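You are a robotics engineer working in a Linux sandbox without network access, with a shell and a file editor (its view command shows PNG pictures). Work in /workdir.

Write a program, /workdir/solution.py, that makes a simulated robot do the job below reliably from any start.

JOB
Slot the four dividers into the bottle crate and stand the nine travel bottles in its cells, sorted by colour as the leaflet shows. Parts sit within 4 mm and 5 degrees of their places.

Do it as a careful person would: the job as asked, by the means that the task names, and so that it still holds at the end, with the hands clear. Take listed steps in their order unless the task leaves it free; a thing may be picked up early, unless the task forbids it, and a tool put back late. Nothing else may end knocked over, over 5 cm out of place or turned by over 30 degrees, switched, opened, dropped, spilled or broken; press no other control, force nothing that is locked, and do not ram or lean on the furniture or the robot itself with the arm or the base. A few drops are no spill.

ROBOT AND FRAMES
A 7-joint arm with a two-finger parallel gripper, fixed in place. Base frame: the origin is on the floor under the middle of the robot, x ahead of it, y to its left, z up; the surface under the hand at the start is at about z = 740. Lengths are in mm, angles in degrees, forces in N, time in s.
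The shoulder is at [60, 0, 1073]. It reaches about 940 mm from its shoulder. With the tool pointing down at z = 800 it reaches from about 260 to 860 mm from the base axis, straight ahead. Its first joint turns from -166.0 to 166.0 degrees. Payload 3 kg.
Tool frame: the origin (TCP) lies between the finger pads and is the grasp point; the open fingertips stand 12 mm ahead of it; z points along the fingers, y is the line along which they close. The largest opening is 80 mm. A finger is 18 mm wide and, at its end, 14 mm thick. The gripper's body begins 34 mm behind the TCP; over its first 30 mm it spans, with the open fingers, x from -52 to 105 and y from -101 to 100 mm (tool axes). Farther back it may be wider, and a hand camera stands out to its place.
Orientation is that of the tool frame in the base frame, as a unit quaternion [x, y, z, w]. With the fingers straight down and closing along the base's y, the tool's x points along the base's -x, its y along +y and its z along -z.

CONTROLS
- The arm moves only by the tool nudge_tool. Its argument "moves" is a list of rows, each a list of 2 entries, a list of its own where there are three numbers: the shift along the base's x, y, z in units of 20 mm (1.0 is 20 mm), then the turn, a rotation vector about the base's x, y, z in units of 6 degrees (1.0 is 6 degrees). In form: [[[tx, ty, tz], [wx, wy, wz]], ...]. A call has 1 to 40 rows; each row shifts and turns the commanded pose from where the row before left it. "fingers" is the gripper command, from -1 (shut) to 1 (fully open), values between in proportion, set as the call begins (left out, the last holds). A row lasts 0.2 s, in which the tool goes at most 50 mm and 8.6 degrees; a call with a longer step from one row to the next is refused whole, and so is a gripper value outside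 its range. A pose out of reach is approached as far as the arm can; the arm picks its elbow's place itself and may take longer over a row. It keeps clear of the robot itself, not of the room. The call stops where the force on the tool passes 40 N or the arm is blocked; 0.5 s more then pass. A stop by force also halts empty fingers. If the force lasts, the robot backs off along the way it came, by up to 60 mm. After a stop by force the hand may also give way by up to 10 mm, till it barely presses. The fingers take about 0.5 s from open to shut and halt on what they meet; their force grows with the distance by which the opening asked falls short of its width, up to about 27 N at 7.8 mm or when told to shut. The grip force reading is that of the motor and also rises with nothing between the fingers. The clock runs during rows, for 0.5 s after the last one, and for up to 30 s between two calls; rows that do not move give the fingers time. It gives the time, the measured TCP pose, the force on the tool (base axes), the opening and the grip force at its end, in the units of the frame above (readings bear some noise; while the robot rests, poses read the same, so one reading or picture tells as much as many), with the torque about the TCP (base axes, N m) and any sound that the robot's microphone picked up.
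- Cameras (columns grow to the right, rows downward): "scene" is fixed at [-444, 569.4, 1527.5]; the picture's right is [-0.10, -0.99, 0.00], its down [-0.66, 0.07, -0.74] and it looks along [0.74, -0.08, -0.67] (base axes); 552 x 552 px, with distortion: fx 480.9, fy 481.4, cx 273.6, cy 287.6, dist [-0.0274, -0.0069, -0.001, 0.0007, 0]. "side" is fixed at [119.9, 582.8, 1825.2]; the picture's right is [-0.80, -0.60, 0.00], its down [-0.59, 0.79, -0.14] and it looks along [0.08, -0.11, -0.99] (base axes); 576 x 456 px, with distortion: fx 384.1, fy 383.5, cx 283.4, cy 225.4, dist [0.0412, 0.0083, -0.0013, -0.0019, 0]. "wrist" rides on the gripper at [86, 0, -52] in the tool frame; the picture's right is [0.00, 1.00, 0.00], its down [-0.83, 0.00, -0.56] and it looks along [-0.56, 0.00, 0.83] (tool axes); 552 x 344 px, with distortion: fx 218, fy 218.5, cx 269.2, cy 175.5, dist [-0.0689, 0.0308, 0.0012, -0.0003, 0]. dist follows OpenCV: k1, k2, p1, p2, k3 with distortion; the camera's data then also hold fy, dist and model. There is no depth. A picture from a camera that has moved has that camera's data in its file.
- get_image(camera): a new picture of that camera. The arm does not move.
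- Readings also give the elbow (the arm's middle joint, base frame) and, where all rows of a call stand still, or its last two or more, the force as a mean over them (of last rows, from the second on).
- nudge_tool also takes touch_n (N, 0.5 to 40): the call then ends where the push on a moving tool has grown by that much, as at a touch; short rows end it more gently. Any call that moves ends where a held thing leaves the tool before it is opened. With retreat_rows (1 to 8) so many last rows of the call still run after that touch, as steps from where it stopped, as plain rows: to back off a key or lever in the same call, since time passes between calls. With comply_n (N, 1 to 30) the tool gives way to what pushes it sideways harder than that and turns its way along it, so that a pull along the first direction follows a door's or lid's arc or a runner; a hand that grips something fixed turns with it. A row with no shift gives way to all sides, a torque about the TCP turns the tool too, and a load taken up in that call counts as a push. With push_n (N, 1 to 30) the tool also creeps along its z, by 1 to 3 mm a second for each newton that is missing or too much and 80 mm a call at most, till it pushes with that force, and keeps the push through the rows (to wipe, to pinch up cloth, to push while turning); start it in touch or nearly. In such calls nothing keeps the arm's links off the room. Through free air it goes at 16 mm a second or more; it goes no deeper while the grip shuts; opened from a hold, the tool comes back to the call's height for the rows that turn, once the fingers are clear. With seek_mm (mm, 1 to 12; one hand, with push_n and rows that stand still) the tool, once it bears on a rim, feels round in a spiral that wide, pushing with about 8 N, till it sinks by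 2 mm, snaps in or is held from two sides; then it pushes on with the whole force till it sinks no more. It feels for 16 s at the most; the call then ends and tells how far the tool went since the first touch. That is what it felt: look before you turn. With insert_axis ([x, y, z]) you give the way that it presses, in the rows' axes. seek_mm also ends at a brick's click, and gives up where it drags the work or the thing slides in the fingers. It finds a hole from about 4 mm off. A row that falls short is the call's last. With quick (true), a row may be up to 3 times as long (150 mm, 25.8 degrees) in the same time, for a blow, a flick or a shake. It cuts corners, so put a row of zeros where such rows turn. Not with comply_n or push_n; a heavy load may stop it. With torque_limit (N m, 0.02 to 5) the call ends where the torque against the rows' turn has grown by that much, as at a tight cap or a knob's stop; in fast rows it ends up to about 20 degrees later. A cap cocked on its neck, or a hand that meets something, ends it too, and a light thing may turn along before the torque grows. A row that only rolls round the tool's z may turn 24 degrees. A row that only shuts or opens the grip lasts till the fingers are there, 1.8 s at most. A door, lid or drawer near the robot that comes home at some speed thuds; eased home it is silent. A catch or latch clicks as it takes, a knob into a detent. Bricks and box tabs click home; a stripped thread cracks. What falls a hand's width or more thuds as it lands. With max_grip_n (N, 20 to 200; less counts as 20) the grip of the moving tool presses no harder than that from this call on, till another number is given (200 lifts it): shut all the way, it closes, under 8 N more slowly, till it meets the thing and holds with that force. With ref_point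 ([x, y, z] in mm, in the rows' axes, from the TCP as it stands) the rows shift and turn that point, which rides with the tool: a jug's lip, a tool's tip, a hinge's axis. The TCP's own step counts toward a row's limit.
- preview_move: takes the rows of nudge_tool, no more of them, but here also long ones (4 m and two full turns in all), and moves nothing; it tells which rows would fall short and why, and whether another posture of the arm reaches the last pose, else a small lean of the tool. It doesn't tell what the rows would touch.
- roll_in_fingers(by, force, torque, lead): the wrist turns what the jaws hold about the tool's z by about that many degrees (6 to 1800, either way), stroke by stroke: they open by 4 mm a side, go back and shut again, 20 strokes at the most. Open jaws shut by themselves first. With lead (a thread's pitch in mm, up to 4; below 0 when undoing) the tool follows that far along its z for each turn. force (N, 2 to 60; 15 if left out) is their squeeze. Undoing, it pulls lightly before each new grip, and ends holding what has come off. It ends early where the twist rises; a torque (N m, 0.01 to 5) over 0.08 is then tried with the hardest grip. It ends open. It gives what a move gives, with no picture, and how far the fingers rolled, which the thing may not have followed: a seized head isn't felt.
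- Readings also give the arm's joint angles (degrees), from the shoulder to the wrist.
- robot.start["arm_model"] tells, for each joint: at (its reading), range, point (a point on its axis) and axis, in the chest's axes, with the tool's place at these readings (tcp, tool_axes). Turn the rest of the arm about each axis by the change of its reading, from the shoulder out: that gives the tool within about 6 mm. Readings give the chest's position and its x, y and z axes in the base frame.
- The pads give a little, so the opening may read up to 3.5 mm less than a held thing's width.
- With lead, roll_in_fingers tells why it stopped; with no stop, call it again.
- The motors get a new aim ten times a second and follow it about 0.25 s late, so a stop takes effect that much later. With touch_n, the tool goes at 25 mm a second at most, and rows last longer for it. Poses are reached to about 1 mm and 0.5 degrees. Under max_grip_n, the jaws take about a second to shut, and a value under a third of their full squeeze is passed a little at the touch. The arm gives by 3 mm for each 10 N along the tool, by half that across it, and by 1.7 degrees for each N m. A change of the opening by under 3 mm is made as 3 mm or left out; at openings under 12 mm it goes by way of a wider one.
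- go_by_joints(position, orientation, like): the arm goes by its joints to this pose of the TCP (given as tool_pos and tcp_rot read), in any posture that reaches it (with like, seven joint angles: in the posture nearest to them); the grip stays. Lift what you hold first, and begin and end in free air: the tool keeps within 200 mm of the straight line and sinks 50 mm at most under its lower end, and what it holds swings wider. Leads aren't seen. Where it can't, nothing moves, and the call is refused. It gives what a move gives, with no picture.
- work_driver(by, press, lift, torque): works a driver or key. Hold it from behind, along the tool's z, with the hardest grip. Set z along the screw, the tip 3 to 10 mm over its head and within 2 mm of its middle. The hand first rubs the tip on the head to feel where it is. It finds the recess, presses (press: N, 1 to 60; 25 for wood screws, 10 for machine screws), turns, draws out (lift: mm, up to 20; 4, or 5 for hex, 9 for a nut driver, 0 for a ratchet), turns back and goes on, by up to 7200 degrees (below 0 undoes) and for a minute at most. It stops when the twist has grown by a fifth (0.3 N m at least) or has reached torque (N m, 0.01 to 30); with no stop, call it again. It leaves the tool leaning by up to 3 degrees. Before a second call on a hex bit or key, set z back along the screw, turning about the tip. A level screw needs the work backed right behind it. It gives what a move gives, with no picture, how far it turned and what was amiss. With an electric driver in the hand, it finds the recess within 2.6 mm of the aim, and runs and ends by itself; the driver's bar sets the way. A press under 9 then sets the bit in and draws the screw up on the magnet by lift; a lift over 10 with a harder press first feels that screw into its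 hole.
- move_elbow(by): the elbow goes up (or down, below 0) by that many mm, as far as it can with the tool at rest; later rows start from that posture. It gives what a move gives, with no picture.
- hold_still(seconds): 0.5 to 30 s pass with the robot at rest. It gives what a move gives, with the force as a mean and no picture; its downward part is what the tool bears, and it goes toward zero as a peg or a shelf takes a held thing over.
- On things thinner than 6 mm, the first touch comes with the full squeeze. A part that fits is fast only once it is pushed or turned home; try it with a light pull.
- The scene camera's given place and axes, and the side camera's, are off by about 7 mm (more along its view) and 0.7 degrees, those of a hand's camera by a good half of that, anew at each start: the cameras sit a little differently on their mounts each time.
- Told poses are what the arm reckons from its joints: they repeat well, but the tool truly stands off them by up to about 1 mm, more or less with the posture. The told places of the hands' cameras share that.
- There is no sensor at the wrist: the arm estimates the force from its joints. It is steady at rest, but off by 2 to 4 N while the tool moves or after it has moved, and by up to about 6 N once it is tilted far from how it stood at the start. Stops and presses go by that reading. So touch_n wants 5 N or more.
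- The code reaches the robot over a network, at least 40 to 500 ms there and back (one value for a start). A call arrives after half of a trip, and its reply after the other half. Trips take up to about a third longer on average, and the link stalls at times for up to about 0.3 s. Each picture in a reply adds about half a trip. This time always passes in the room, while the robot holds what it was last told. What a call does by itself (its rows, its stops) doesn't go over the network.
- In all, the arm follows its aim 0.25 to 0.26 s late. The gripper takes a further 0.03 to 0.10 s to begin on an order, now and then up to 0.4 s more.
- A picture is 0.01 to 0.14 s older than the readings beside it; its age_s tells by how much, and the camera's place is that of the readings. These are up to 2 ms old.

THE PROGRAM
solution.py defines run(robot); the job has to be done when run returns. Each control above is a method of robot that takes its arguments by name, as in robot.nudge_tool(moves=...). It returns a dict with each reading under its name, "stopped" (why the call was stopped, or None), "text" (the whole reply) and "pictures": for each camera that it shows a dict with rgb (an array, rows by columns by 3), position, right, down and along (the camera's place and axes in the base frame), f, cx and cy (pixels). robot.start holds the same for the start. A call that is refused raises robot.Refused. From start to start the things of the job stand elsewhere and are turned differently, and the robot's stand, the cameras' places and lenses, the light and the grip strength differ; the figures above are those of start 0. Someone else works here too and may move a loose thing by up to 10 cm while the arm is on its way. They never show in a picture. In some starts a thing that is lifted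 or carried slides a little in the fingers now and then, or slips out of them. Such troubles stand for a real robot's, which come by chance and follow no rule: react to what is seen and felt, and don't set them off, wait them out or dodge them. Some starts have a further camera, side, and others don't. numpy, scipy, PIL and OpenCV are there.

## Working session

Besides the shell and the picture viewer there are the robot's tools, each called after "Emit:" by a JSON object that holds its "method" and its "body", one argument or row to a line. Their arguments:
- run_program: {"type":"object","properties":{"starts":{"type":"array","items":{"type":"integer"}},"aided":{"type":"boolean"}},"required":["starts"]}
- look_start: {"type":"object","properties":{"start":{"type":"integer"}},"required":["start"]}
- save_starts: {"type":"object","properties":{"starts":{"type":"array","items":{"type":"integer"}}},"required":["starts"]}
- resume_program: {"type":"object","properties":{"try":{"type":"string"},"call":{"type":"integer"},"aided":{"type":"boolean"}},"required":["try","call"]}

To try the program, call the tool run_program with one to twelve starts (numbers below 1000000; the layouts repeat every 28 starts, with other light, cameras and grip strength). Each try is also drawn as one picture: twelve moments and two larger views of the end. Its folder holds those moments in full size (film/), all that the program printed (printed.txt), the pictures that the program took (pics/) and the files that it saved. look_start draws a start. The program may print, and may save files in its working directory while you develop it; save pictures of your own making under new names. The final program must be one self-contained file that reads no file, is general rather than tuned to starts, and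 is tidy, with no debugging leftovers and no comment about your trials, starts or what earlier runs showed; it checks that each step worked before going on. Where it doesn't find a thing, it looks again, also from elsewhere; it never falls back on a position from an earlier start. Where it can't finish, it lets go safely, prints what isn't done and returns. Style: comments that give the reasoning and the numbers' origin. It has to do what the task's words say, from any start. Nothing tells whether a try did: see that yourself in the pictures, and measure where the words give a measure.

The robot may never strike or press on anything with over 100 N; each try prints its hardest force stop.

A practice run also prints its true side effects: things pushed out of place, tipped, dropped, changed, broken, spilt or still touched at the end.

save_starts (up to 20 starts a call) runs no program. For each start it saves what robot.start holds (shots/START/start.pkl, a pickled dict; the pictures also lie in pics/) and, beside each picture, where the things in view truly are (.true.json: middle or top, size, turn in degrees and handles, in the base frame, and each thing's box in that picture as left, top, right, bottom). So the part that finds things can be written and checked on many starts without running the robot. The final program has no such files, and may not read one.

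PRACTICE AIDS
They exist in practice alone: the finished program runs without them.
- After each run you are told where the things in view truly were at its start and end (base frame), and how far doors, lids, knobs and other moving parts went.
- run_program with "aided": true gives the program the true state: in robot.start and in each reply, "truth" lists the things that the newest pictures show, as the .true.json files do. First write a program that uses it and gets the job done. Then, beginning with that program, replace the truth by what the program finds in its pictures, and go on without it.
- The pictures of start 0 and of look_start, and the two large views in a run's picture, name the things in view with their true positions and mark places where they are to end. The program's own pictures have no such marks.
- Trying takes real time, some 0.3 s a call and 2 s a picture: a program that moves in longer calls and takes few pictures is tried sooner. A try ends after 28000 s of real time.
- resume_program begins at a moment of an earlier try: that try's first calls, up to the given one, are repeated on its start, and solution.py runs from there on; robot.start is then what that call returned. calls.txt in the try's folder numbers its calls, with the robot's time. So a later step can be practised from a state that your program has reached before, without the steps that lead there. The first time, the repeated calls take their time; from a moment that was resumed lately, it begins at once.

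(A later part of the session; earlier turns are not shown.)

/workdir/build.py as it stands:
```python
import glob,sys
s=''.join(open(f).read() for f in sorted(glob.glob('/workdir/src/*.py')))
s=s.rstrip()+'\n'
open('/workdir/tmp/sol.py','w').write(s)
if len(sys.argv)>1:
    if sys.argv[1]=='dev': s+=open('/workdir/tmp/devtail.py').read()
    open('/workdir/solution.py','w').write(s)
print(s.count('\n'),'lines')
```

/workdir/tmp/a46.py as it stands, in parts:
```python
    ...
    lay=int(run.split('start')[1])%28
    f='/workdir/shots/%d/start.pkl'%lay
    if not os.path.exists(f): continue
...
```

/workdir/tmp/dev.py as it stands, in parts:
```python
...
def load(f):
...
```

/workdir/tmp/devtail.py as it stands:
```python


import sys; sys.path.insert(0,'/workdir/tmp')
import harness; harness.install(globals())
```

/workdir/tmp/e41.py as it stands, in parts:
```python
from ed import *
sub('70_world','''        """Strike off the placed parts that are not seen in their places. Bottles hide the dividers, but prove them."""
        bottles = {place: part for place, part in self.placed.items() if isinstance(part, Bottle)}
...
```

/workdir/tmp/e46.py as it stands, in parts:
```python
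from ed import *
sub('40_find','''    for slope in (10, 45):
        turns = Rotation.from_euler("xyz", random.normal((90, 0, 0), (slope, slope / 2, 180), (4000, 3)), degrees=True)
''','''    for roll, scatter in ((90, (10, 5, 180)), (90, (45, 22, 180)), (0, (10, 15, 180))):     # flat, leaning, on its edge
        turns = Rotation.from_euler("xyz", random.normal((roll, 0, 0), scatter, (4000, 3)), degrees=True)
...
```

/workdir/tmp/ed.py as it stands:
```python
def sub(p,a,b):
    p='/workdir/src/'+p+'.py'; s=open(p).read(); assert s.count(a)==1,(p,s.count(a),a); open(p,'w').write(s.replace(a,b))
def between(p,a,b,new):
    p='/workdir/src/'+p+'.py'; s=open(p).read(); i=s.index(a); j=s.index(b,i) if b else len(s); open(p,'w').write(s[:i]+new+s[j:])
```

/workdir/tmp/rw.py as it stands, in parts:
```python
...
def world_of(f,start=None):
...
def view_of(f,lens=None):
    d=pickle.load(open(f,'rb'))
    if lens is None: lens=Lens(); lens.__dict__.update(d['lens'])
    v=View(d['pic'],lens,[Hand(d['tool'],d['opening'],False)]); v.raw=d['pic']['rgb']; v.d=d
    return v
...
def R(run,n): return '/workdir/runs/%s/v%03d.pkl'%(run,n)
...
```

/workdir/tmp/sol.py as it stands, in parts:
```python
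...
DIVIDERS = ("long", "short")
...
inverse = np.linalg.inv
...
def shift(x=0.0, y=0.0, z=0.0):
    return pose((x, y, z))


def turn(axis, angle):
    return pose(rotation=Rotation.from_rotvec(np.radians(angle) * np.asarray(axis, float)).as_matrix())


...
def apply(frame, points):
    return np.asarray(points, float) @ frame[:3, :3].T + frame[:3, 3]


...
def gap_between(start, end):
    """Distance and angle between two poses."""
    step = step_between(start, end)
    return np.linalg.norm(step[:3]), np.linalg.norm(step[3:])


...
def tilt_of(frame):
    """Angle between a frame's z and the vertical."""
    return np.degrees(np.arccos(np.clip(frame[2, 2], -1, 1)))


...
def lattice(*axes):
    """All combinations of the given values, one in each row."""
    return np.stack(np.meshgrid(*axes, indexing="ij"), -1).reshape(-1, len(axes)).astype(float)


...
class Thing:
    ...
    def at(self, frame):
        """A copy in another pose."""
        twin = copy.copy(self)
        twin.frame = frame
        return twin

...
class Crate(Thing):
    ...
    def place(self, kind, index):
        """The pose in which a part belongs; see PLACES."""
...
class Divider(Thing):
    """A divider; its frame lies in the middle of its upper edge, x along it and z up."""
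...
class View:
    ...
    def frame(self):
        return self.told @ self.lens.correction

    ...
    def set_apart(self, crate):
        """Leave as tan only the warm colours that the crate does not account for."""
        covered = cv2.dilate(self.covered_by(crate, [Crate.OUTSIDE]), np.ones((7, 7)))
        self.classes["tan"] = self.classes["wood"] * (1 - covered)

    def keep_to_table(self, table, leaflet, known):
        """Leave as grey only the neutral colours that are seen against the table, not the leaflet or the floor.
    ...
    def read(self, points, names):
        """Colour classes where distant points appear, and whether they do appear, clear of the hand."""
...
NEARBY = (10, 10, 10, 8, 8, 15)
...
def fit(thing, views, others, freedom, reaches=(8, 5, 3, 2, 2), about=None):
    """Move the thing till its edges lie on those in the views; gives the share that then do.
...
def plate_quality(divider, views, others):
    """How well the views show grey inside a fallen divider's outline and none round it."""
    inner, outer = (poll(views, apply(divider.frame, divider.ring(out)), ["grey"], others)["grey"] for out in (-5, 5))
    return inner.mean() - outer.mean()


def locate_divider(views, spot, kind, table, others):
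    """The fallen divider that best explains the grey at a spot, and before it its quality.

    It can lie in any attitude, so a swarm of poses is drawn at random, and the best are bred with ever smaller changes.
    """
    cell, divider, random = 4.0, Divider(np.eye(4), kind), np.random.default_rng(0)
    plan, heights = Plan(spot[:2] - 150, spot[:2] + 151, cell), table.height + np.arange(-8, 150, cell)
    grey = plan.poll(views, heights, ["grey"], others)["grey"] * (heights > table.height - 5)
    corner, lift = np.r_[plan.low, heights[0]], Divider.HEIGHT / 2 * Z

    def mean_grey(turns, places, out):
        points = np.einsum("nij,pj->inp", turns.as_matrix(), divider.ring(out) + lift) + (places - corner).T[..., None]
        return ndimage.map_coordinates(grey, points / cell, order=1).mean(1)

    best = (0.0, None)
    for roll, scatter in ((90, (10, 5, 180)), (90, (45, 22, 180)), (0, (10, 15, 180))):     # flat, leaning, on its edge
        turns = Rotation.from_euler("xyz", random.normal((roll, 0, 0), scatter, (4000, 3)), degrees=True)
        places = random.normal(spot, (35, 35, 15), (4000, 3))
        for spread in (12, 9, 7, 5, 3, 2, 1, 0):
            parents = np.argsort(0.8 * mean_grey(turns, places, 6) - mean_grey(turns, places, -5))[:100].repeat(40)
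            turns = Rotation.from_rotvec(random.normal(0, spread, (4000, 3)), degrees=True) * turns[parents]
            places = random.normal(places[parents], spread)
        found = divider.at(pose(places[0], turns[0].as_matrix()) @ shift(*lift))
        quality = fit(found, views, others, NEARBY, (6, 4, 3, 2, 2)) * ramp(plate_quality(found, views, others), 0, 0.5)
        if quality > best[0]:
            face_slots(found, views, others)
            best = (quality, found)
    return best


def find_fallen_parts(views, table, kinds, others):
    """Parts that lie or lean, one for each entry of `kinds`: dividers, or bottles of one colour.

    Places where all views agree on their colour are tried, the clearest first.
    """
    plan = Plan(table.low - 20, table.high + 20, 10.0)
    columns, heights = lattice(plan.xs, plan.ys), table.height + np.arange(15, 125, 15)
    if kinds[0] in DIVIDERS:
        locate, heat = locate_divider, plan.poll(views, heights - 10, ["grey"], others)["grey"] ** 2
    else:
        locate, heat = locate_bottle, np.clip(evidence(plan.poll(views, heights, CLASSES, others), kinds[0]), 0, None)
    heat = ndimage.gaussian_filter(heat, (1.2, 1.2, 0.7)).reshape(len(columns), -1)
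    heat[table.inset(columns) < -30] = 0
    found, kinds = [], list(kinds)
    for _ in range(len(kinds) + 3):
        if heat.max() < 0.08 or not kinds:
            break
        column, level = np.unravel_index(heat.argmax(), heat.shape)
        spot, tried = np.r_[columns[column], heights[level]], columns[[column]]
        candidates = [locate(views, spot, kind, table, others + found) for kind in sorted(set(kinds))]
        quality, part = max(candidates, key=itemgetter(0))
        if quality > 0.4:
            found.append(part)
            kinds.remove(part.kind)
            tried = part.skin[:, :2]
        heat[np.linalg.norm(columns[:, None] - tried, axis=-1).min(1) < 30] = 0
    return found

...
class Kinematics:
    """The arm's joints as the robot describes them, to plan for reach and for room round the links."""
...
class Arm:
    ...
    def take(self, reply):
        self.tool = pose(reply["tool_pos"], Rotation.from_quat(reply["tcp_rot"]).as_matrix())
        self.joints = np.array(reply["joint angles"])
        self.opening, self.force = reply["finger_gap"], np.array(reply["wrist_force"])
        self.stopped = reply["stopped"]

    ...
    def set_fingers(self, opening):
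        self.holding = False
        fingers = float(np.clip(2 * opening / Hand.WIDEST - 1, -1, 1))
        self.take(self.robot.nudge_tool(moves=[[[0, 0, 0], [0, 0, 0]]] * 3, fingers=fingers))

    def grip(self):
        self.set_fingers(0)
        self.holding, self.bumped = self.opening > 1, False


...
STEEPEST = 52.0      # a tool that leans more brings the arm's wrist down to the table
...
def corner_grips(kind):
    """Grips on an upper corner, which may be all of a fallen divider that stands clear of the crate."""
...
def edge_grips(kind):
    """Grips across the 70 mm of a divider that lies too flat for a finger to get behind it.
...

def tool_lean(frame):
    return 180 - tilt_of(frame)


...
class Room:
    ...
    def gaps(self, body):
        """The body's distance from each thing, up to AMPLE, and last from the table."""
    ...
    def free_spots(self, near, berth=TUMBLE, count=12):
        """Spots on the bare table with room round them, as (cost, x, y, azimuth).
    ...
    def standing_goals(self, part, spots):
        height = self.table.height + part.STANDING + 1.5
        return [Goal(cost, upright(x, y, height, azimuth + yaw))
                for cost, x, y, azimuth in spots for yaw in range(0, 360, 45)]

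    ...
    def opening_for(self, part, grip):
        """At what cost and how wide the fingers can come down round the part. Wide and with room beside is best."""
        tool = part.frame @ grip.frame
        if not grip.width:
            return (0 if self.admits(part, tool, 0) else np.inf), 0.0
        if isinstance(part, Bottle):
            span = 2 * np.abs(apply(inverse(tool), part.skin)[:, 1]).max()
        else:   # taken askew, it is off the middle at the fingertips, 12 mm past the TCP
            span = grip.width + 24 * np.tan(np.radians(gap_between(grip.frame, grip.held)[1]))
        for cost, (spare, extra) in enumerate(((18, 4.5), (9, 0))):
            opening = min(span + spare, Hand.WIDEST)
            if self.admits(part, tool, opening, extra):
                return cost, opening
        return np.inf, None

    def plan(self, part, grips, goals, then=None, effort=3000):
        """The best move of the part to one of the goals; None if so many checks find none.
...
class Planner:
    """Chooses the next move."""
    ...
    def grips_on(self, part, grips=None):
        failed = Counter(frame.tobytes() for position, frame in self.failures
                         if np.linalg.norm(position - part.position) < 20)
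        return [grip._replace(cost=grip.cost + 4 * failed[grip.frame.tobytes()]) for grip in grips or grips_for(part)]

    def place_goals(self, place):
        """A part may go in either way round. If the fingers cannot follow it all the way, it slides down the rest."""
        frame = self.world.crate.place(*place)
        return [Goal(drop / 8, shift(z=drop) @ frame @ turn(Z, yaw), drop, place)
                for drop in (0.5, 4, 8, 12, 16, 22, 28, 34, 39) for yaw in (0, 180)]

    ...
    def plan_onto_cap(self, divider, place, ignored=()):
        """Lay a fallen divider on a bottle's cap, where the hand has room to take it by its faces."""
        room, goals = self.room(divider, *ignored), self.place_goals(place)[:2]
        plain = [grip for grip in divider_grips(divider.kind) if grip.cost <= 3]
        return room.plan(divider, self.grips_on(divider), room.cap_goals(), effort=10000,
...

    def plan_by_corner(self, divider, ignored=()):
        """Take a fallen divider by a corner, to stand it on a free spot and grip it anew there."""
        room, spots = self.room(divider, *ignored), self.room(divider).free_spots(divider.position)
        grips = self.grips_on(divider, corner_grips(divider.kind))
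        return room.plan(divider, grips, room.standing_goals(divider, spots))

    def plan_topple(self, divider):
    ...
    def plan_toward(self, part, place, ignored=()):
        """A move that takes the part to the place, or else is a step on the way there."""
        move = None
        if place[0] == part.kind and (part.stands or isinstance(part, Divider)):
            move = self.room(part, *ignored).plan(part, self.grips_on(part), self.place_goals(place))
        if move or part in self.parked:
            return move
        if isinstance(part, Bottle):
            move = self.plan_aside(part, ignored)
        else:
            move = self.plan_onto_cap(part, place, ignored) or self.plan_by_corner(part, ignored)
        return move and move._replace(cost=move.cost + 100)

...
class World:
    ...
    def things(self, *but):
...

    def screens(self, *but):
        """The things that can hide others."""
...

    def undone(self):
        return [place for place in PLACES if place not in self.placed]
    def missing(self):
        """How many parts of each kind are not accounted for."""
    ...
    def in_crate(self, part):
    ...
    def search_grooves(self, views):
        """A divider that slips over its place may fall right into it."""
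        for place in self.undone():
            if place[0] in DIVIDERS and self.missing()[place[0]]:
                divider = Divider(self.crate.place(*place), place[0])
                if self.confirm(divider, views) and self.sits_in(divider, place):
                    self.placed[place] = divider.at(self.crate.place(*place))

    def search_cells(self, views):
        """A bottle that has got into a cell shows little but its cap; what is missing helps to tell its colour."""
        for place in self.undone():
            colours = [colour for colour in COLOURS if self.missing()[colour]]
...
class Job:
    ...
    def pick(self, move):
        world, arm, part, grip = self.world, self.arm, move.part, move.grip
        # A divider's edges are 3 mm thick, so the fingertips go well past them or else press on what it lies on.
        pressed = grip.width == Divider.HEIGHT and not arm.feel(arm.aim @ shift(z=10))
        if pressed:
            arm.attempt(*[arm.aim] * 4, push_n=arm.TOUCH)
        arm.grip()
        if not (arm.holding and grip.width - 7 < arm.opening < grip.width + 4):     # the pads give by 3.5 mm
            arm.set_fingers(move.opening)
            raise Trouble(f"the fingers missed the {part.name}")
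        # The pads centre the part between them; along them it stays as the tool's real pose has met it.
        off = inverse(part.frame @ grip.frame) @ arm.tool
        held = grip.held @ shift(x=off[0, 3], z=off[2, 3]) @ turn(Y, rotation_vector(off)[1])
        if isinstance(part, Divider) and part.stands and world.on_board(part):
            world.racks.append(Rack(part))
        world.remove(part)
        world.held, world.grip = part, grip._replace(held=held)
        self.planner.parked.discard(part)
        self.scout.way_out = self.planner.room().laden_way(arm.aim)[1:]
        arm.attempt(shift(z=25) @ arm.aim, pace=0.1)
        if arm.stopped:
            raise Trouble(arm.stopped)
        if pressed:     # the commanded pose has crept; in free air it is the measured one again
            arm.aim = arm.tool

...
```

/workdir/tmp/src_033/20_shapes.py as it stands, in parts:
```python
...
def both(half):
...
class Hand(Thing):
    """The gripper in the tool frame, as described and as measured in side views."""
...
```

```bash
cd /workdir && cat > tmp/e47.py <<'E'
from ed import *
sub('40_find','''    for roll, scatter in ((90, (10, 5, 180)), (90, (45, 22, 180)), (0, (10, 15, 180))):     # flat, leaning, on its edge
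        turns = Rotation.from_euler("xyz", random.normal((roll, 0, 0), scatter, (4000, 3)), degrees=True)
''','''    for slope in (10, 45):
        turns = Rotation.from_euler("xyz", random.normal((90, 0, 0), (slope, slope / 2, 180), (4000, 3)), degrees=True)
''')
E
cd tmp && python3 e47.py && cd .. && python3 build.py && cd tmp && cat > a51.py <<'E'
"""guesses with one end in its groove, over all surveys after a dropped divider"""
from rw import *
import re
for dd in sorted(glob.glob('/workdir/runs/037_*')+glob.glob('/workdir/runs/029_*')+glob.glob('/workdir/runs/024_*'))[int(sys.argv[1])::2]:
    run=dd.split('/')[-1]; L=open(dd+'/trace.txt').read().split('\n')
    for i,l in enumerate(L):
        if 'INJECT' not in l: continue
        try:
            a=int(re.search(r'from v(\d+)',next(k for k in L[i:] if 'survey from' in k))[1]); e=next(k for k in L[i:] if 'surveyed' in k); b=int(re.search(r'to v(\d+)',e)[1])
            w,d=world_of(R(run,a))
        except Exception: continue
        kinds=[k for k in DIVIDERS if w.missing()[k]>0]
        if not kinds: continue
        V=[view_of(R(run,k),w.lens) for k in range(a,min(b,a+15))]
        for v in V: v.set_apart(w.crate); v.keep_to_table(w.table,w.leaflet,[t for t in w.things() if isinstance(t,Divider) and t.stands])
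        sc=w.screens(); out=[]
        for pl in w.undone():
            if pl[0] in kinds:
                F=w.crate.place(*pl); p=Divider(F,pl[0])
                for e_ in (-1,1):
                    for ang in (8,15):
                        piv=shift(e_*p.half,0,-70); q=p.at(F@piv@turn(Y,e_*ang)@inverse(piv)); out.append((fit(q,V,sc,NEARBY,(6,4,3,2,2)),q))
        s,q=max(out,key=itemgetter(0)); c=apply(q.frame,(0,0,-35))
        T=[t for v in V for t in v.d['truth'] if q.kind in t['name']]; t=min(T,key=lambda t:np.linalg.norm(c-t['centre']))
        print(run,a,q.kind,'share %.2f pq %.2f'%(s,plate_quality(q,V,sc)),'tilt %.0f/%.0f'%(tilt_of(q.frame),t['tilt']),'err %.0f'%np.linalg.norm(c-t['centre']),flush=True)
E
(timeout 560 python3 a51.py 0 > o1.txt & timeout 560 python3 a51.py 1 > o2.txt; wait); cat o1.txt o2.txt | sort -k5 -n -r | head -32
```

```text
2470 lines
024_start290 76 short share 0.95 pq 0.57 tilt 0/0 err 1
024_start293 53 long share 0.91 pq 0.43 tilt 11/11 err 2
037_start12 26 long share 0.89 pq 0.49 tilt 14/14 err 1
037_start7 61 long share 0.88 pq 0.62 tilt 14/15 err 2
037_start7 87 long share 0.87 pq 0.50 tilt 16/16 err 1
037_start25 183 long share 0.85 pq 0.65 tilt 14/14 err 2
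037_start2 58 long share 0.77 pq 0.39 tilt 14/16 err 1
037_start16 148 long share 0.68 pq 0.30 tilt 14/15 err 4
037_start2 111 short share 0.65 pq 0.18 tilt 8/7 err 16
037_start25 30 long share 0.62 pq -0.18 tilt 17/91 err 55
037_start2 83 short share 0.62 pq 0.09 tilt 8/7 err 17
037_start25 334 long share 0.61 pq 0.31 tilt 12/1 err 18
037_start25 243 long share 0.60 pq -0.21 tilt 16/90 err 53
037_start12 158 long share 0.60 pq -0.16 tilt 15/91 err 49
024_start313 19 long share 0.59 pq 0.51 tilt 1/0 err 4
037_start21 84 long share 0.57 pq -0.22 tilt 16/90 err 55
037_start7 155 short share 0.53 pq 0.08 tilt 12/7 err 23
037_start7 115 short share 0.51 pq 0.14 tilt 11/7 err 20
024_start290 46 long share 0.51 pq -0.03 tilt 7/0 err 40
024_start290 22 long share 0.51 pq -0.02 tilt 9/35 err 142
037_start21 141 short share 0.48 pq 0.10 tilt 9/12 err 49
029_start470 32 long share 0.47 pq -0.02 tilt 6/64 err 226
024_start293 22 long share 0.47 pq -0.03 tilt 4/90 err 258
029_start475 19 long share 0.46 pq -0.02 tilt 10/90 err 175
029_start466 29 long share 0.46 pq -0.02 tilt 10/21 err 81
024_start307 22 long share 0.46 pq -0.03 tilt 14/4 err 191
037_start16 90 long share 0.45 pq -0.06 tilt 17/91 err 48
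029_start464 57 long share 0.45 pq -0.01 tilt 9/90 err 321
029_start459 19 long share 0.45 pq -0.03 tilt 13/160 err 129
024_start311 26 long share 0.45 pq -0.02 tilt 9/90 err 114
024_start309 22 long share 0.44 pq -0.02 tilt 14/90 err 259
024_start307 475 short share 0.44 pq -0.05 tilt 10/0 err 59
```

```bash
cd /workdir && cat > tmp/e48.py <<'E'
from ed import *
sub('40_find','''def find_fallen_parts(views, table, kinds, others):
''','''def find_caught_divider(views, seated, others):
    """A divider that has dropped into its place with one end and is caught on the rim with the other, or None."""
    fits = []
    for end, pitch in lattice(both(1), (8, 15)):     # the rim lifts the end of a long one by 15 degrees
        corner = shift(end * seated.half, 0, -Divider.HEIGHT)
        guess = seated.at(seated.frame @ corner @ turn(Y, end * pitch) @ inverse(corner))
        fits.append((fit(guess, views, others, NEARBY, (6, 4, 3, 2, 2)), guess))
    share, best = max(fits, key=itemgetter(0))
    return best if share > 0.65 and plate_quality(best, views, others) > 0.25 else None


def find_fallen_parts(views, table, kinds, others):
''')
sub('70_world','''        """A divider that slips over its place may fall right into it."""
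''','''        """A divider that slips over its place may fall right into it, or with one end."""
''')
sub('70_world','''                    self.placed[place] = divider.at(self.crate.place(*place))

''','''                    self.placed[place] = divider.at(self.crate.place(*place))
                elif caught := find_caught_divider(views, divider.at(self.crate.place(*place)), self.screens()):
                    self.loose.append(caught)

''')
# (a) a grip that is stopped by force
sub('50_arm','''        self.take(self.robot.nudge_tool(moves=[[[0, 0, 0], [0, 0, 0]]] * 3, fingers=fingers))
''','''        self.take(self.robot.nudge_tool(moves=[[[0, 0, 0], [0, 0, 0]]] * 3, fingers=fingers))
        self.aim = self.tool if self.stopped else self.aim
''')
sub('50_arm','''        self.set_fingers(0)
        self.holding, self.bumped = self.opening > 1, False
''','''        """Shut the fingers. A stop by force halts them anywhere, so their opening then tells nothing."""
        self.set_fingers(0)
        self.holding, self.bumped = self.opening > 1 and not self.stopped, False
''')
# (b) skewed grips
sub('60_plan','''def tool_lean(frame):
''','''def span_of(part, grip):
    """How wide a part is between the fingers before they turn it square. Their tips reach 12 mm past the TCP."""
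    if isinstance(part, Bottle):
        return 2 * np.abs(apply(inverse(part.frame @ grip.frame), part.skin)[:, 1]).max()
    return grip.width + 24 * np.tan(np.radians(gap_between(grip.frame, grip.held)[1]))


def tool_lean(frame):
''')
sub('60_plan','''        if isinstance(part, Bottle):
            span = 2 * np.abs(apply(inverse(tool), part.skin)[:, 1]).max()
        else:   # taken askew, it is off the middle at the fingertips, 12 mm past the TCP
            span = grip.width + 24 * np.tan(np.radians(gap_between(grip.frame, grip.held)[1]))
        for cost, (spare, extra) in enumerate(((18, 4.5), (9, 0))):
            opening = min(span + spare, Hand.WIDEST)
''','''        for cost, (spare, extra) in enumerate(((18, 4.5), (9, 0))):
            opening = min(span_of(part, grip) + spare, Hand.WIDEST)
''')
sub('80_job','''        if not (arm.holding and grip.width - 7 < arm.opening < grip.width + 4):     # the pads give by 3.5 mm
''','''        widest = span_of(part, grip) if isinstance(part, Divider) else grip.width   # it may turn square only once free
        if not (arm.holding and grip.width - 7 < arm.opening < widest + 4):         # the pads give by 3.5 mm
''')
# (c) dividers from the crate go by way of the table
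sub('60_plan','''    def plan_by_corner(self, divider, ignored=()):
        """Take a fallen divider by a corner, to stand it on a free spot and grip it anew there."""
        room, spots = self.room(divider, *ignored), self.room(divider).free_spots(divider.position)
        grips = self.grips_on(divider, corner_grips(divider.kind))
        return room.plan(divider, grips, room.standing_goals(divider, spots))
''','''    def plan_upright(self, divider, grips, ignored=()):
        """Stand a fallen divider on a free spot, to grip it anew there."""
        room, spots = self.room(divider, *ignored), self.room(divider).free_spots(divider.position)
        return room.plan(divider, self.grips_on(divider, grips(divider.kind)), room.standing_goals(divider, spots))
''')
sub('60_plan','''        move = None
        if place[0] == part.kind and (part.stands or isinstance(part, Divider)):
            move = self.room(part, *ignored).plan(part, self.grips_on(part), self.place_goals(place))
''','''        move, grips = None, self.grips_on(part)
        if place[0] == part.kind and (part.stands or isinstance(part, Divider)):
            if isinstance(part, Divider) and not part.stands:   # it shifts as it comes free, the more in an odd grip
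                grips = [grip for grip in grips if grip.cost <= 3]
            move = self.room(part, *ignored).plan(part, grips, self.place_goals(place))
''')
sub('60_plan','''            move = self.plan_onto_cap(part, place, ignored) or self.plan_by_corner(part, ignored)
''','''            move = (self.plan_upright(part, divider_grips, ignored) or self.plan_onto_cap(part, place, ignored)
                    or self.plan_upright(part, corner_grips, ignored))
''')
E
cd tmp && python3 e48.py && cd .. && awk 'length>120' src/*.py; python3 --version; grep -n "def stands" -A4 src/20_shapes.py; python3 tmp/sm.py 037 | cut -c1-400
```

```text
Python 3.13.15
96:    def stands(self):
97-        return tilt_of(self.frame) < 8
98-
99-    @property
100-    def skin(self):
037_start12 <v24> l1 
     c75[INJECT over] <v44 long14> l1(t14) l-1 
     c159[INJECT over] <v73 long48> l*(t47) 
     c209[the fingers missed the long divider.] <v93 long50> l*(t50) 
     c258[the fingers missed the long divider.] <v113 long44> l-1(t44) slid(c310 -1,-3,r12,1) slid(c314 -8,2,r-10,-0) ! slid(c322 -2,-0,r15,-0) ! ! 
     c343[the long divider did not go down into its place.] <v157{'pink': 1} b1 long90> 
     c431[INJECT over] <v176 long90long90> l_E(t90) ! l1(t89) l_E(t89) ! 
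     c540!! stopped in row 8: the held thing left the tool [] 
     c540[SLIP.] <v209 long36> t* o* o* ! NOMOVE <v242 long36> NOMOVE <v260 long36> NOMOVE <v278 long36> NOMOVE <v296 long36> 
     c793[Not in place: long divider, short divider, short divider, pink bottle,] END 1283s 
037_start16 <v21 p90t92o90o43> t_(t91) t_(t90) t_(t90) t_(t90) t_(t90) t_(t90) t_(t90) t_(t90) 
     c206[a teal bottle GONE.] <v73 p88o90o43t90> o_(t90) o*(t42) o_(t89) l1 
     c320[INJECT over] <v105 p88t90o92long89> l_E(t89) ! l1 t~(t90) ! <v136 p89o92long91t90> t_(t90) t*(t89) l-1(t90) 
     c511[INJECT over] <v178 p89o91long38> l*(t37) ! 
     c589[the long divider met something on its way down.] <v194 p90o94long94> slid(c627 -7,1,r1,0) p_(t90) l_E(t93) t* 
     c696[Not in place: long divider, short divider, short divider, pink bottle,] END 2178s 
037_start2 <v20 t91> t*(t91) l1 
     c86[INJECT over] <v42 long90> l_E(t90) l1 l-1(t89) 
     c186[INJECT over] <v73 long16> l-1(t15) ! s1 
     c264[INJECT over] <v98 short7> s1 s-1 
     c347[INJECT over] <v126 short8> s-1 
     c416[Not in place: pink bottle, pink bottle, pink bottle, teal bottle, teal] END 484s 
037_start21 <v18 t91> t_(t90) t*(t90) l1 
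     c111[INJECT over] <v42 long91> l_E(t90) l1 ! 
     c196[the long divider has not stayed where it was put.] <v82 long89long14> l1(t14) 
     c259[INJECT over] <v96 long89long90> l_E(t90) ! l1(t89) REFUSED l-1(t89) 
     c355[INJECT over] <v124 long90> l_E(t89) ! l-1(t89) REFUSED s1 
     c453[INJECT over] <v153 short12> s1(t11) s-1 
     c544[Not in place: pink bottle, pink bottle, pink bottle, teal bottle, teal] END 722s 
037_start25 <v18 p91t88> t_(t87) t*(t93) l1 
     c102[INJECT over] <v42 p91long90> l_E(t90) ! 
     c140!! stopped in row 1: the force on the tool passed it l1 slid(c169 8,-8,r8,-0) ! ! ! ! ! ! ! ! ! ! ! ! ! ! ! 
     c314[the long divider did not go down into its place.] <v131 p91long90short15> 
     c348!! stopped in row 7: the held thing left the tool [] 
     c348[SLIP.] <v144 p91long90long90> l_E(t90) ! 
     c385!! stopped in row 1: the force on the tool passed it l1(t89) 
     c400[the long divider GONE.] <v162 p91long90long90> l_E(t90) ! 
     c436!! stopped in row 1: the force on the tool passed it 
     c437[the fingers missed the long divider.] <v176 p91long90long90> l_E(t90) ! l1(t89) 
     c500[INJECT over] <v219{'long': 1} p91long90> l_E(t89) ! l1(t90) ! 
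     c612[the long divider met something on its way down.] <v242{'long': 1} p91> ! 
     c653[INJECT over] <v267 p91long93long92> l_E(t92) ! 
     c715!! stopped in row 1: the force on the tool passed it 
     c716[the fingers missed the long divider.] <v305{'long': 1} p92long91> l_E(t91) ! l1(t90) ! ! ! 
     c863[the long divider did not go down into its place.] <v333 p90long90> 
     c884[INJECT over] <v370{'long': 1} p91long89> l_E(t89) ! 
     c967[the hand met something on its way to the long divider.] <v384 p91long89long91> l_E(t90) l_E(t89) ! 
     c1029!! stopped in row 1: the force on the tool passed it l1(t90) ! slid(c1067 1,-0,r-11,0) ! ! 
     c1080[the long divider did not go down into its place.] <v412 p91long89> 
     c1104[the arm fell short.] <v419 p91long89> ! ! ! slid(c1145 0,1,r-11,-0) ! ! ! ! ! ! ! ! ! ! ! ! ! 
     c1263[the long divider did not go down into its place.] ! 
     c1269[Not in place: long divider, long divider, short divider, short divider] END 2213s 
037_start7 <v20 p91t90> t~(t90) ! <v37 p91t90> t~(t90) ! <v54 p90t90> t*(t90) l1 
     c175[INJECT over] <v76 p90long14> l1(t14) l-1 
     c252[INJECT over] <v102 p91long16> l-1(t15) ! s1 
     c333[INJECT over] <v145 p91short7> s1 s-1 
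     c439[INJECT over] <v185 p91short7> s-1 
     c535[Not in place: pink bottle, pink bottle, pink bottle, teal bottle, teal] END 730s 
```

```bash
cd /workdir && python3 build.py && cd tmp && cat > a52.py <<'E'
from rw import *
for run,n,lay in (('037_start25',42,25),('037_start25',162,25),('037_start16',105,16),('037_start21',42,21),('037_start2',42,2),('037_start21',124,21)):
    model=Kinematics(pickle.load(open('/workdir/shots/%d/start.pkl'%lay,'rb')))
    w,d=world_of(R(run,n)); pl=Planner(model,w)
    for p in w.loose:
        if isinstance(p,Divider) and not p.stands and w.in_crate(p):
            o=inverse(w.crate.frame)@p.frame
            print(run,n,'middle',apply(o,(0,0,-35)).round(1),'x',o[:3,0].round(2),'normal',o[:3,1].round(2))
            room=pl.room(p); ok=[]
            for g in edge_grips(p.kind):
                t=p.frame@g.frame
                if tool_lean(t)<STEEPEST and room.gaps(Hand(t,79)).min()>2.5:
                    deep=max(z for z in range(0,13,2) if room.gaps(Hand(t@shift(z=z),79)).min()>0)
                    ok.append((round(g.cost,1),int(g.frame[0,3]),deep))
            ok.sort(); print(len(ok),ok[:6],'deep:',[k for k in ok if k[2]>=8][:6])
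E
python3 a52.py; python3 v6.py 037_25:42 037_25:162 >/dev/null
```

```text
2491 lines
037_start25 42 middle [ 18.2 -11.4  37.3] x [ 0.96 -0.07  0.27] normal [-0.27  0.01  0.96]
12 [(np.float64(2.0), 85, 6), (np.float64(2.0), 85, 6), (np.float64(3.0), 82, 4), (np.float64(3.0), 82, 4), (np.float64(3.0), 87, 6), (np.float64(3.0), 87, 6)] deep: [(np.float64(4.0), 89, 8), (np.float64(4.0), 89, 8)]
037_start25 162 middle [21.2 -7.2 37.6] x [ 0.96 -0.05  0.27] normal [-0.27  0.01  0.96]
16 [(np.float64(2.0), 85, 6), (np.float64(2.0), 85, 6), (np.float64(2.5), 65, 2), (np.float64(2.5), 65, 2), (np.float64(3.0), 82, 6), (np.float64(3.0), 82, 6)] deep: [(np.float64(3.0), 87, 8), (np.float64(3.0), 87, 8), (np.float64(4.0), 89, 8), (np.float64(4.0), 89, 8)]
037_start16 105 middle [ -9.5 -12.4  35.4] x [ 0.96  0.05 -0.26] normal [0.26 0.02 0.97]
10 [(np.float64(2.0), -85, 4), (np.float64(2.0), -85, 4), (np.float64(3.0), -87, 6), (np.float64(3.0), -87, 6), (np.float64(3.0), -82, 4), (np.float64(3.0), -82, 4)] deep: []
```

View /workdir/tmp/a.png

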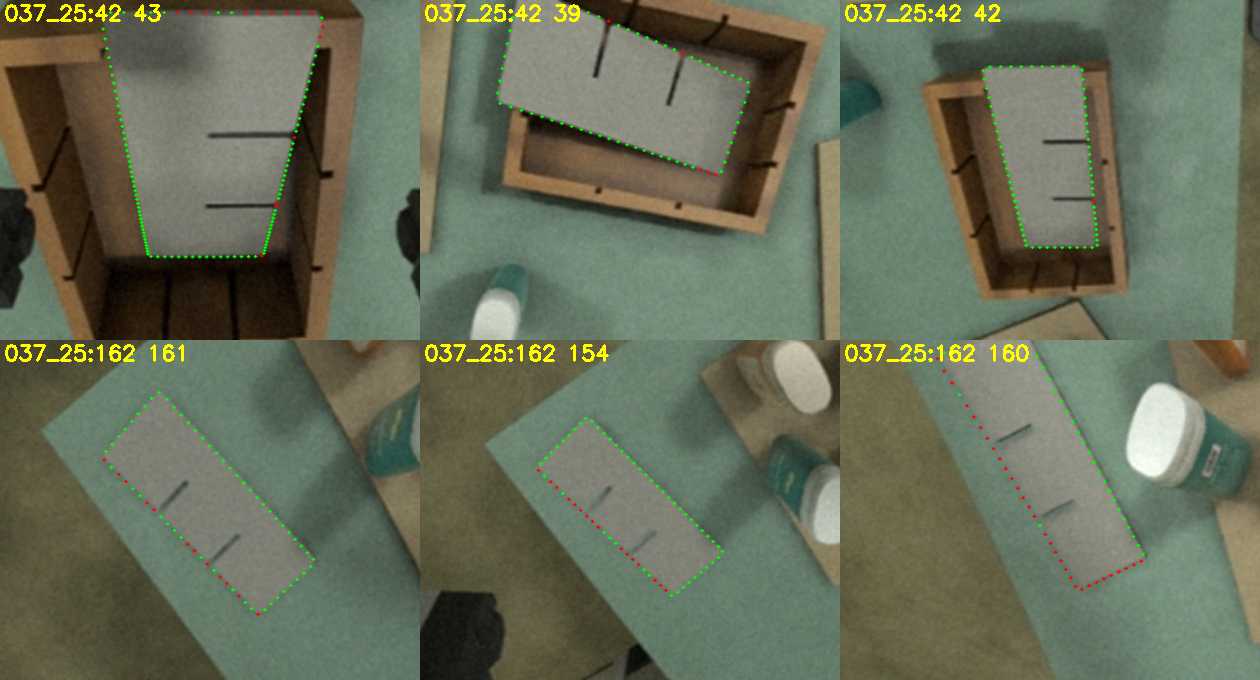

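```bash
cd /workdir && cat > tmp/e49.py <<'E'
from ed import *
sub('50_arm','''        """Shut the fingers. A stop by force halts them anywhere, so their opening then tells nothing."""
        self.set_fingers(0)
''','''        """Shut the fingers. A stop by force halts them anywhere, but the hand then gives way, and they can go on."""
        self.set_fingers(0)
        if self.stopped:
            self.set_fingers(0)
''')
E
cd tmp && python3 e49.py && cd .. && echo 'dict(which=[],over=True)' > tmp/INJECT && python3 build.py dev; awk 'length>120' src/*.py
```

```text
2497 lines
```

Emit:
{"method": "resume_program", "body": {
  "try": "037_start25",
  "call": 103,
  "aided": true
}}

```text
start 25: the program ran to its end; ended at 842 s after 368 calls; force stops 0; side effects: none; picture: runs/039_start25/film.png
truly, at the start (base frame, mm): long divider middle [159.0, 849.0, 783.0], turned -22.0 degrees; short divider middle [111.0, 732.0, 783.0], turned -22.0 degrees; long divider middle [172.0, 776.0, 783.0], turned -22.0 degrees; short divider middle [125.0, 659.0, 783.0], turned -22.0 degrees; pink travel bottle middle [530.0, 294.0, 814.0], turned -40.0 degrees; pink travel bottle middle [383.0, 287.0, 814.0], turned -178.0 degrees; pink travel bottle middle [734.0, 395.0, 765.0], turned 46.0 degrees; teal travel bottle middle [595.0, 504.0, 758.0], turned -45.0 degrees; teal travel bottle middle [593.0, 206.0, 814.0], turned 4.0 degrees; teal travel bottle middle [464.0, 267.0, 814.0], turned -130.0 degrees; orange travel bottle middle [515.0, 164.0, 814.0], turned 43.0 degrees; orange travel bottle middle [626.0, 368.0, 814.0], turned 67.0 degrees; orange travel bottle middle [504.0, 369.0, 814.0], turned -64.0 degrees; parts board middle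 [530.0, 293.0, 744.0], turned -46.0 degrees
truly, at the end (base frame, mm): long divider middle [310.0, 475.0, 784.0], turned -45.0 degrees; short divider middle [346.0, 467.0, 784.0], turned -136.0 degrees; long divider middle [339.0, 503.0, 784.0], turned -45.0 degrees; short divider middle [303.0, 511.0, 784.0], turned -135.0 degrees; pink travel bottle middle [530.0, 294.0, 814.0], turned -39.0 degrees; pink travel bottle middle [383.0, 287.0, 814.0], turned -178.0 degrees; pink travel bottle middle [734.0, 395.0, 765.0], turned 46.0 degrees; teal travel bottle middle [495.0, 543.0, 806.0], turned 44.0 degrees; teal travel bottle middle [592.0, 206.0, 814.0], turned 4.0 degrees; teal travel bottle middle [464.0, 267.0, 814.0], turned -130.0 degrees; orange travel bottle middle [515.0, 163.0, 814.0], turned 43.0 degrees; orange travel bottle middle [626.0, 368.0, 814.0], turned 67.0 degrees; orange travel bottle middle [504.0, 369.0, 814.0], turned -64.0 degrees; bottle crate middle [324.0, 489.0, 767.0], turned -45.0 degrees; parts board middle [530.0, 293.0, 744.0], turned -46.0 degrees; leaflet middle [636.0, 691.0, 873.0], turned -44.0 degrees
```

Emit:
{"method": "resume_program", "body": {
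  "try": "037_start12",
  "call": 160,
  "aided": true
}}

```text
start 12: the program ran to its end; ended at 775 s after 310 calls; force stops 0; side effects: none; picture: runs/040_start12/film.png
truly, at the start (base frame, mm): long divider middle [506.0, 527.0, 783.0], turned -84.0 degrees; short divider middle [381.0, 513.0, 783.0], turned -84.0 degrees; long divider middle [449.0, 481.0, 783.0], turned -84.0 degrees; short divider middle [323.0, 467.0, 783.0], turned -84.0 degrees; pink travel bottle middle [362.0, -84.0, 814.0], turned -89.0 degrees; pink travel bottle middle [296.0, 42.0, 814.0], turned 140.0 degrees; pink travel bottle middle [581.0, -146.0, 806.0], turned 112.0 degrees; teal travel bottle middle [522.0, 47.0, 814.0], turned 161.0 degrees; teal travel bottle middle [454.0, -136.0, 814.0], turned -124.0 degrees; teal travel bottle middle [309.0, -76.0, 814.0], turned -92.0 degrees; orange travel bottle middle [309.0, -164.0, 814.0], turned -92.0 degrees; orange travel bottle middle [515.0, -33.0, 814.0], turned 119.0 degrees; orange travel bottle middle [389.0, 40.0, 814.0], turned -75.0 degrees; bottle crate middle [425.0, 220.0, 767.0], turned -90.0 degrees; parts board middle [401.0, -77.0, 744.0], turned -90.0 degrees; leaflet middle [789.0, 287.0, 873.0], turned -80.0 degrees
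truly, at the end (base frame, mm): long divider middle [455.0, 218.0, 784.0], turned -95.0 degrees; short divider middle [433.0, 190.0, 784.0], turned 175.0 degrees; long divider middle [415.0, 222.0, 784.0], turned -95.0 degrees; short divider middle [438.0, 251.0, 784.0], turned -5.0 degrees; pink travel bottle middle [362.0, -84.0, 814.0], turned -89.0 degrees; pink travel bottle middle [296.0, 42.0, 814.0], turned 140.0 degrees; pink travel bottle middle [581.0, -146.0, 806.0], turned 112.0 degrees; teal travel bottle middle [522.0, 47.0, 814.0], turned 161.0 degrees; teal travel bottle middle [454.0, -136.0, 814.0], turned -124.0 degrees; teal travel bottle middle [309.0, -76.0, 814.0], turned -92.0 degrees; orange travel bottle middle [309.0, -164.0, 814.0], turned -92.0 degrees; orange travel bottle middle [515.0, -33.0, 814.0], turned 119.0 degrees; orange travel bottle middle [389.0, 40.0, 814.0], turned -75.0 degrees; bottle crate middle [435.0, 220.0, 767.0], turned -95.0 degrees; parts board middle [401.0, -77.0, 744.0], turned -90.0 degrees; leaflet middle [789.0, 287.0, 873.0], turned -80.0 degrees
```

Emit:
{"method": "resume_program", "body": {
  "try": "037_start16",
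  "call": 512,
  "aided": true
}}

```text
start 16: the program ran to its end; ended at 1700 s after 185 calls; force stops 0; side effects: none; picture: runs/041_start16/film.png
truly, at the start (base frame, mm): long divider middle [72.0, 816.0, 783.0], turned -28.0 degrees; short divider middle [14.0, 704.0, 783.0], turned -28.0 degrees; long divider middle [79.0, 743.0, 783.0], turned -28.0 degrees; short divider middle [21.0, 630.0, 783.0], turned -28.0 degrees; pink travel bottle middle [491.0, 251.0, 814.0], turned -39.0 degrees; pink travel bottle middle [374.0, 282.0, 814.0], turned 155.0 degrees; pink travel bottle middle [705.0, 321.0, 755.0], turned -39.0 degrees; teal travel bottle middle [488.0, 566.0, 755.0], turned -46.0 degrees; teal travel bottle middle [595.0, 228.0, 814.0], turned -97.0 degrees; teal travel bottle middle [440.0, 205.0, 814.0], turned 151.0 degrees; orange travel bottle middle [506.0, 155.0, 814.0], turned -14.0 degrees; orange travel bottle middle [628.0, 461.0, 755.0], turned -51.0 degrees; orange travel bottle middle [381.0, 384.0, 797.0], turned -132.0 degrees; bottle crate middle [286.0, 456.0, 767.0], turned -45.0 degrees; parts board middle [491.0, 251.0, 744.0], turned -45.0 degrees
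truly, at the end (base frame, mm): long divider middle [272.0, 442.0, 784.0], turned -45.0 degrees; short divider middle [264.0, 478.0, 784.0], turned -135.0 degrees; long divider middle [300.0, 471.0, 784.0], turned -45.0 degrees; short divider middle [308.0, 435.0, 784.0], turned -135.0 degrees; pink travel bottle middle [491.0, 251.0, 814.0], turned -39.0 degrees; pink travel bottle middle [374.0, 282.0, 814.0], turned 155.0 degrees; pink travel bottle middle [705.0, 321.0, 755.0], turned -39.0 degrees; teal travel bottle middle [401.0, 579.0, 806.0], turned 53.0 degrees; teal travel bottle middle [595.0, 228.0, 814.0], turned -97.0 degrees; teal travel bottle middle [440.0, 205.0, 814.0], turned 151.0 degrees; orange travel bottle middle [506.0, 155.0, 814.0], turned -14.0 degrees; orange travel bottle middle [620.0, 78.0, 755.0], turned 129.0 degrees; orange travel bottle middle [461.0, 460.0, 806.0], turned -175.0 degrees; bottle crate middle [286.0, 456.0, 767.0], turned -45.0 degrees; parts board middle [492.0, 251.0, 744.0], turned -45.0 degrees; leaflet middle [483.0, 770.0, 873.0], turned -34.0 degrees
```

```bash
cd /workdir; python3 tmp/sm.py 039 040 041 | cut -c1-500; grep -n "MOVE\| grip \|! nudge" runs/040_start12/trace.txt | cut -c1-200 | head -30
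```

```text
039_start25 <v18 p91long91> l_E(t90) ! l1 slid(c87 8,-8,r8,-0) ! ! ! ! slid(c129 0,-8,r-0,-0) 
     c130[the arm fell short.] !!go 
     c157[SLIP.] <v80 p91long90long90> l1(t89) l_E(t90) l-1(t89) s1 ! s-1 ! 
     c368[Not in place: pink bottle, pink bottle, pink bottle, teal bottle, teal] END 608s 
040_start12 <v36 long47> l*(t47) s1 slid(c145 2,5,r-1,-0) ! s-1 !!go 
     c179[SLIP.] <v76 short89> s_E(t89) ! !!go 
     c225[SLIP.] <v93 short103> s_E(t103) s-1(t89) ! 
     c310[Not in place: pink bottle, pink bottle, pink bottle, teal bottle, teal] END 528s 
041_start16 <v18 long15p90o91> l1(t14) ! 
     c66[the long divider met something on its way down.] <v33 p90o91> s1 s-1 
     c185[Not in place: pink bottle, pink bottle, pink bottle, teal bottle, teal] END 768s 
3: 240  356 c87 MOVE ('long', -1) long [444. 218. 821.] tilt 47 grip [ 82.   0. -14.] w 3 open 32 lean 20/19 -> None [600. 140. 811.] tilt 0 d1
8: 258  405 c97    grip 7.1 [-11.1  -0.6  14. ]
10: 273  424 c106    grip 2.4 [-0.1  0.7  2.5]
33: 304  458 c131 MOVE ('short', 1) short [380. 511. 818.] tilt 0 grip [  0.   0. -22.] w 3 open 21 lean 0/0 -> ('short', 1) [431. 189. 819.] tilt 0 d0
38: 313  479 c141    grip 2.4 [-0.3  0.6  1.4]
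54: 336  502 c156    ! nudge_tool stopped in row 2: TOUCH [] [432.2, 190.1, 808.2] [-0.8, 1.2, 1.4] [-0.06, -0.07, -0.02] 2.4
62: 343  514 c166 MOVE ('short', -1) short [322. 465. 818.] tilt 0 grip [  0.   0. -22.] w 3 open 21 lean 0/0 -> ('short', -1) [436. 249. 819.] tilt 0 d0
67: 352  535 c176    grip 2.4 [0.7 1.6 1.7]
72: 398  568 c210 MOVE ('short', -1) short [413. 354. 751.] tilt 89 grip [ 54.  16. -35.] w 70 open 80 lean 0/0 -> None [ 581. -183.  876.] tilt 89 d1
77: 415  615 c220    ! nudge_tool stopped in row 1: TOUCH [] [435.3, 413.5, 760.1] [-0.9, -0.5, 3.2] [0.03, -0.05, -0.06] 79.9
78: 417  618 c222    grip 68.7 [-1.6  1.4  6.3]
84: 460  655 c257 MOVE ('short', -1) short [561. 110. 765.] tilt 103 grip [  0.  16. -35.] w 70 open 80 lean 26/0 -> None [ 581. -183.  876.] tilt 89 d1
89: 476  699 c267    grip 68.7 [-0.7  0.3  1. ]
92: 490  718 c278 MOVE ('short', -1) short [ 581. -185.  874.] tilt 89 grip [-45.   0. -22.] w 3 open 21 lean 89/0 -> ('short', -1) [438. 248. 819.] tilt 0 d0
97: 499  738 c287    grip 2.4 [-2.1 -0.5 -0.9]
107: 521  762 c299    ! nudge_tool stopped in row 2: TOUCH [] [393.4, 253.7, 798.2] [-0.3, 0.5, 2.9] [-0.03, -0.14, 0.02] 2.4
```

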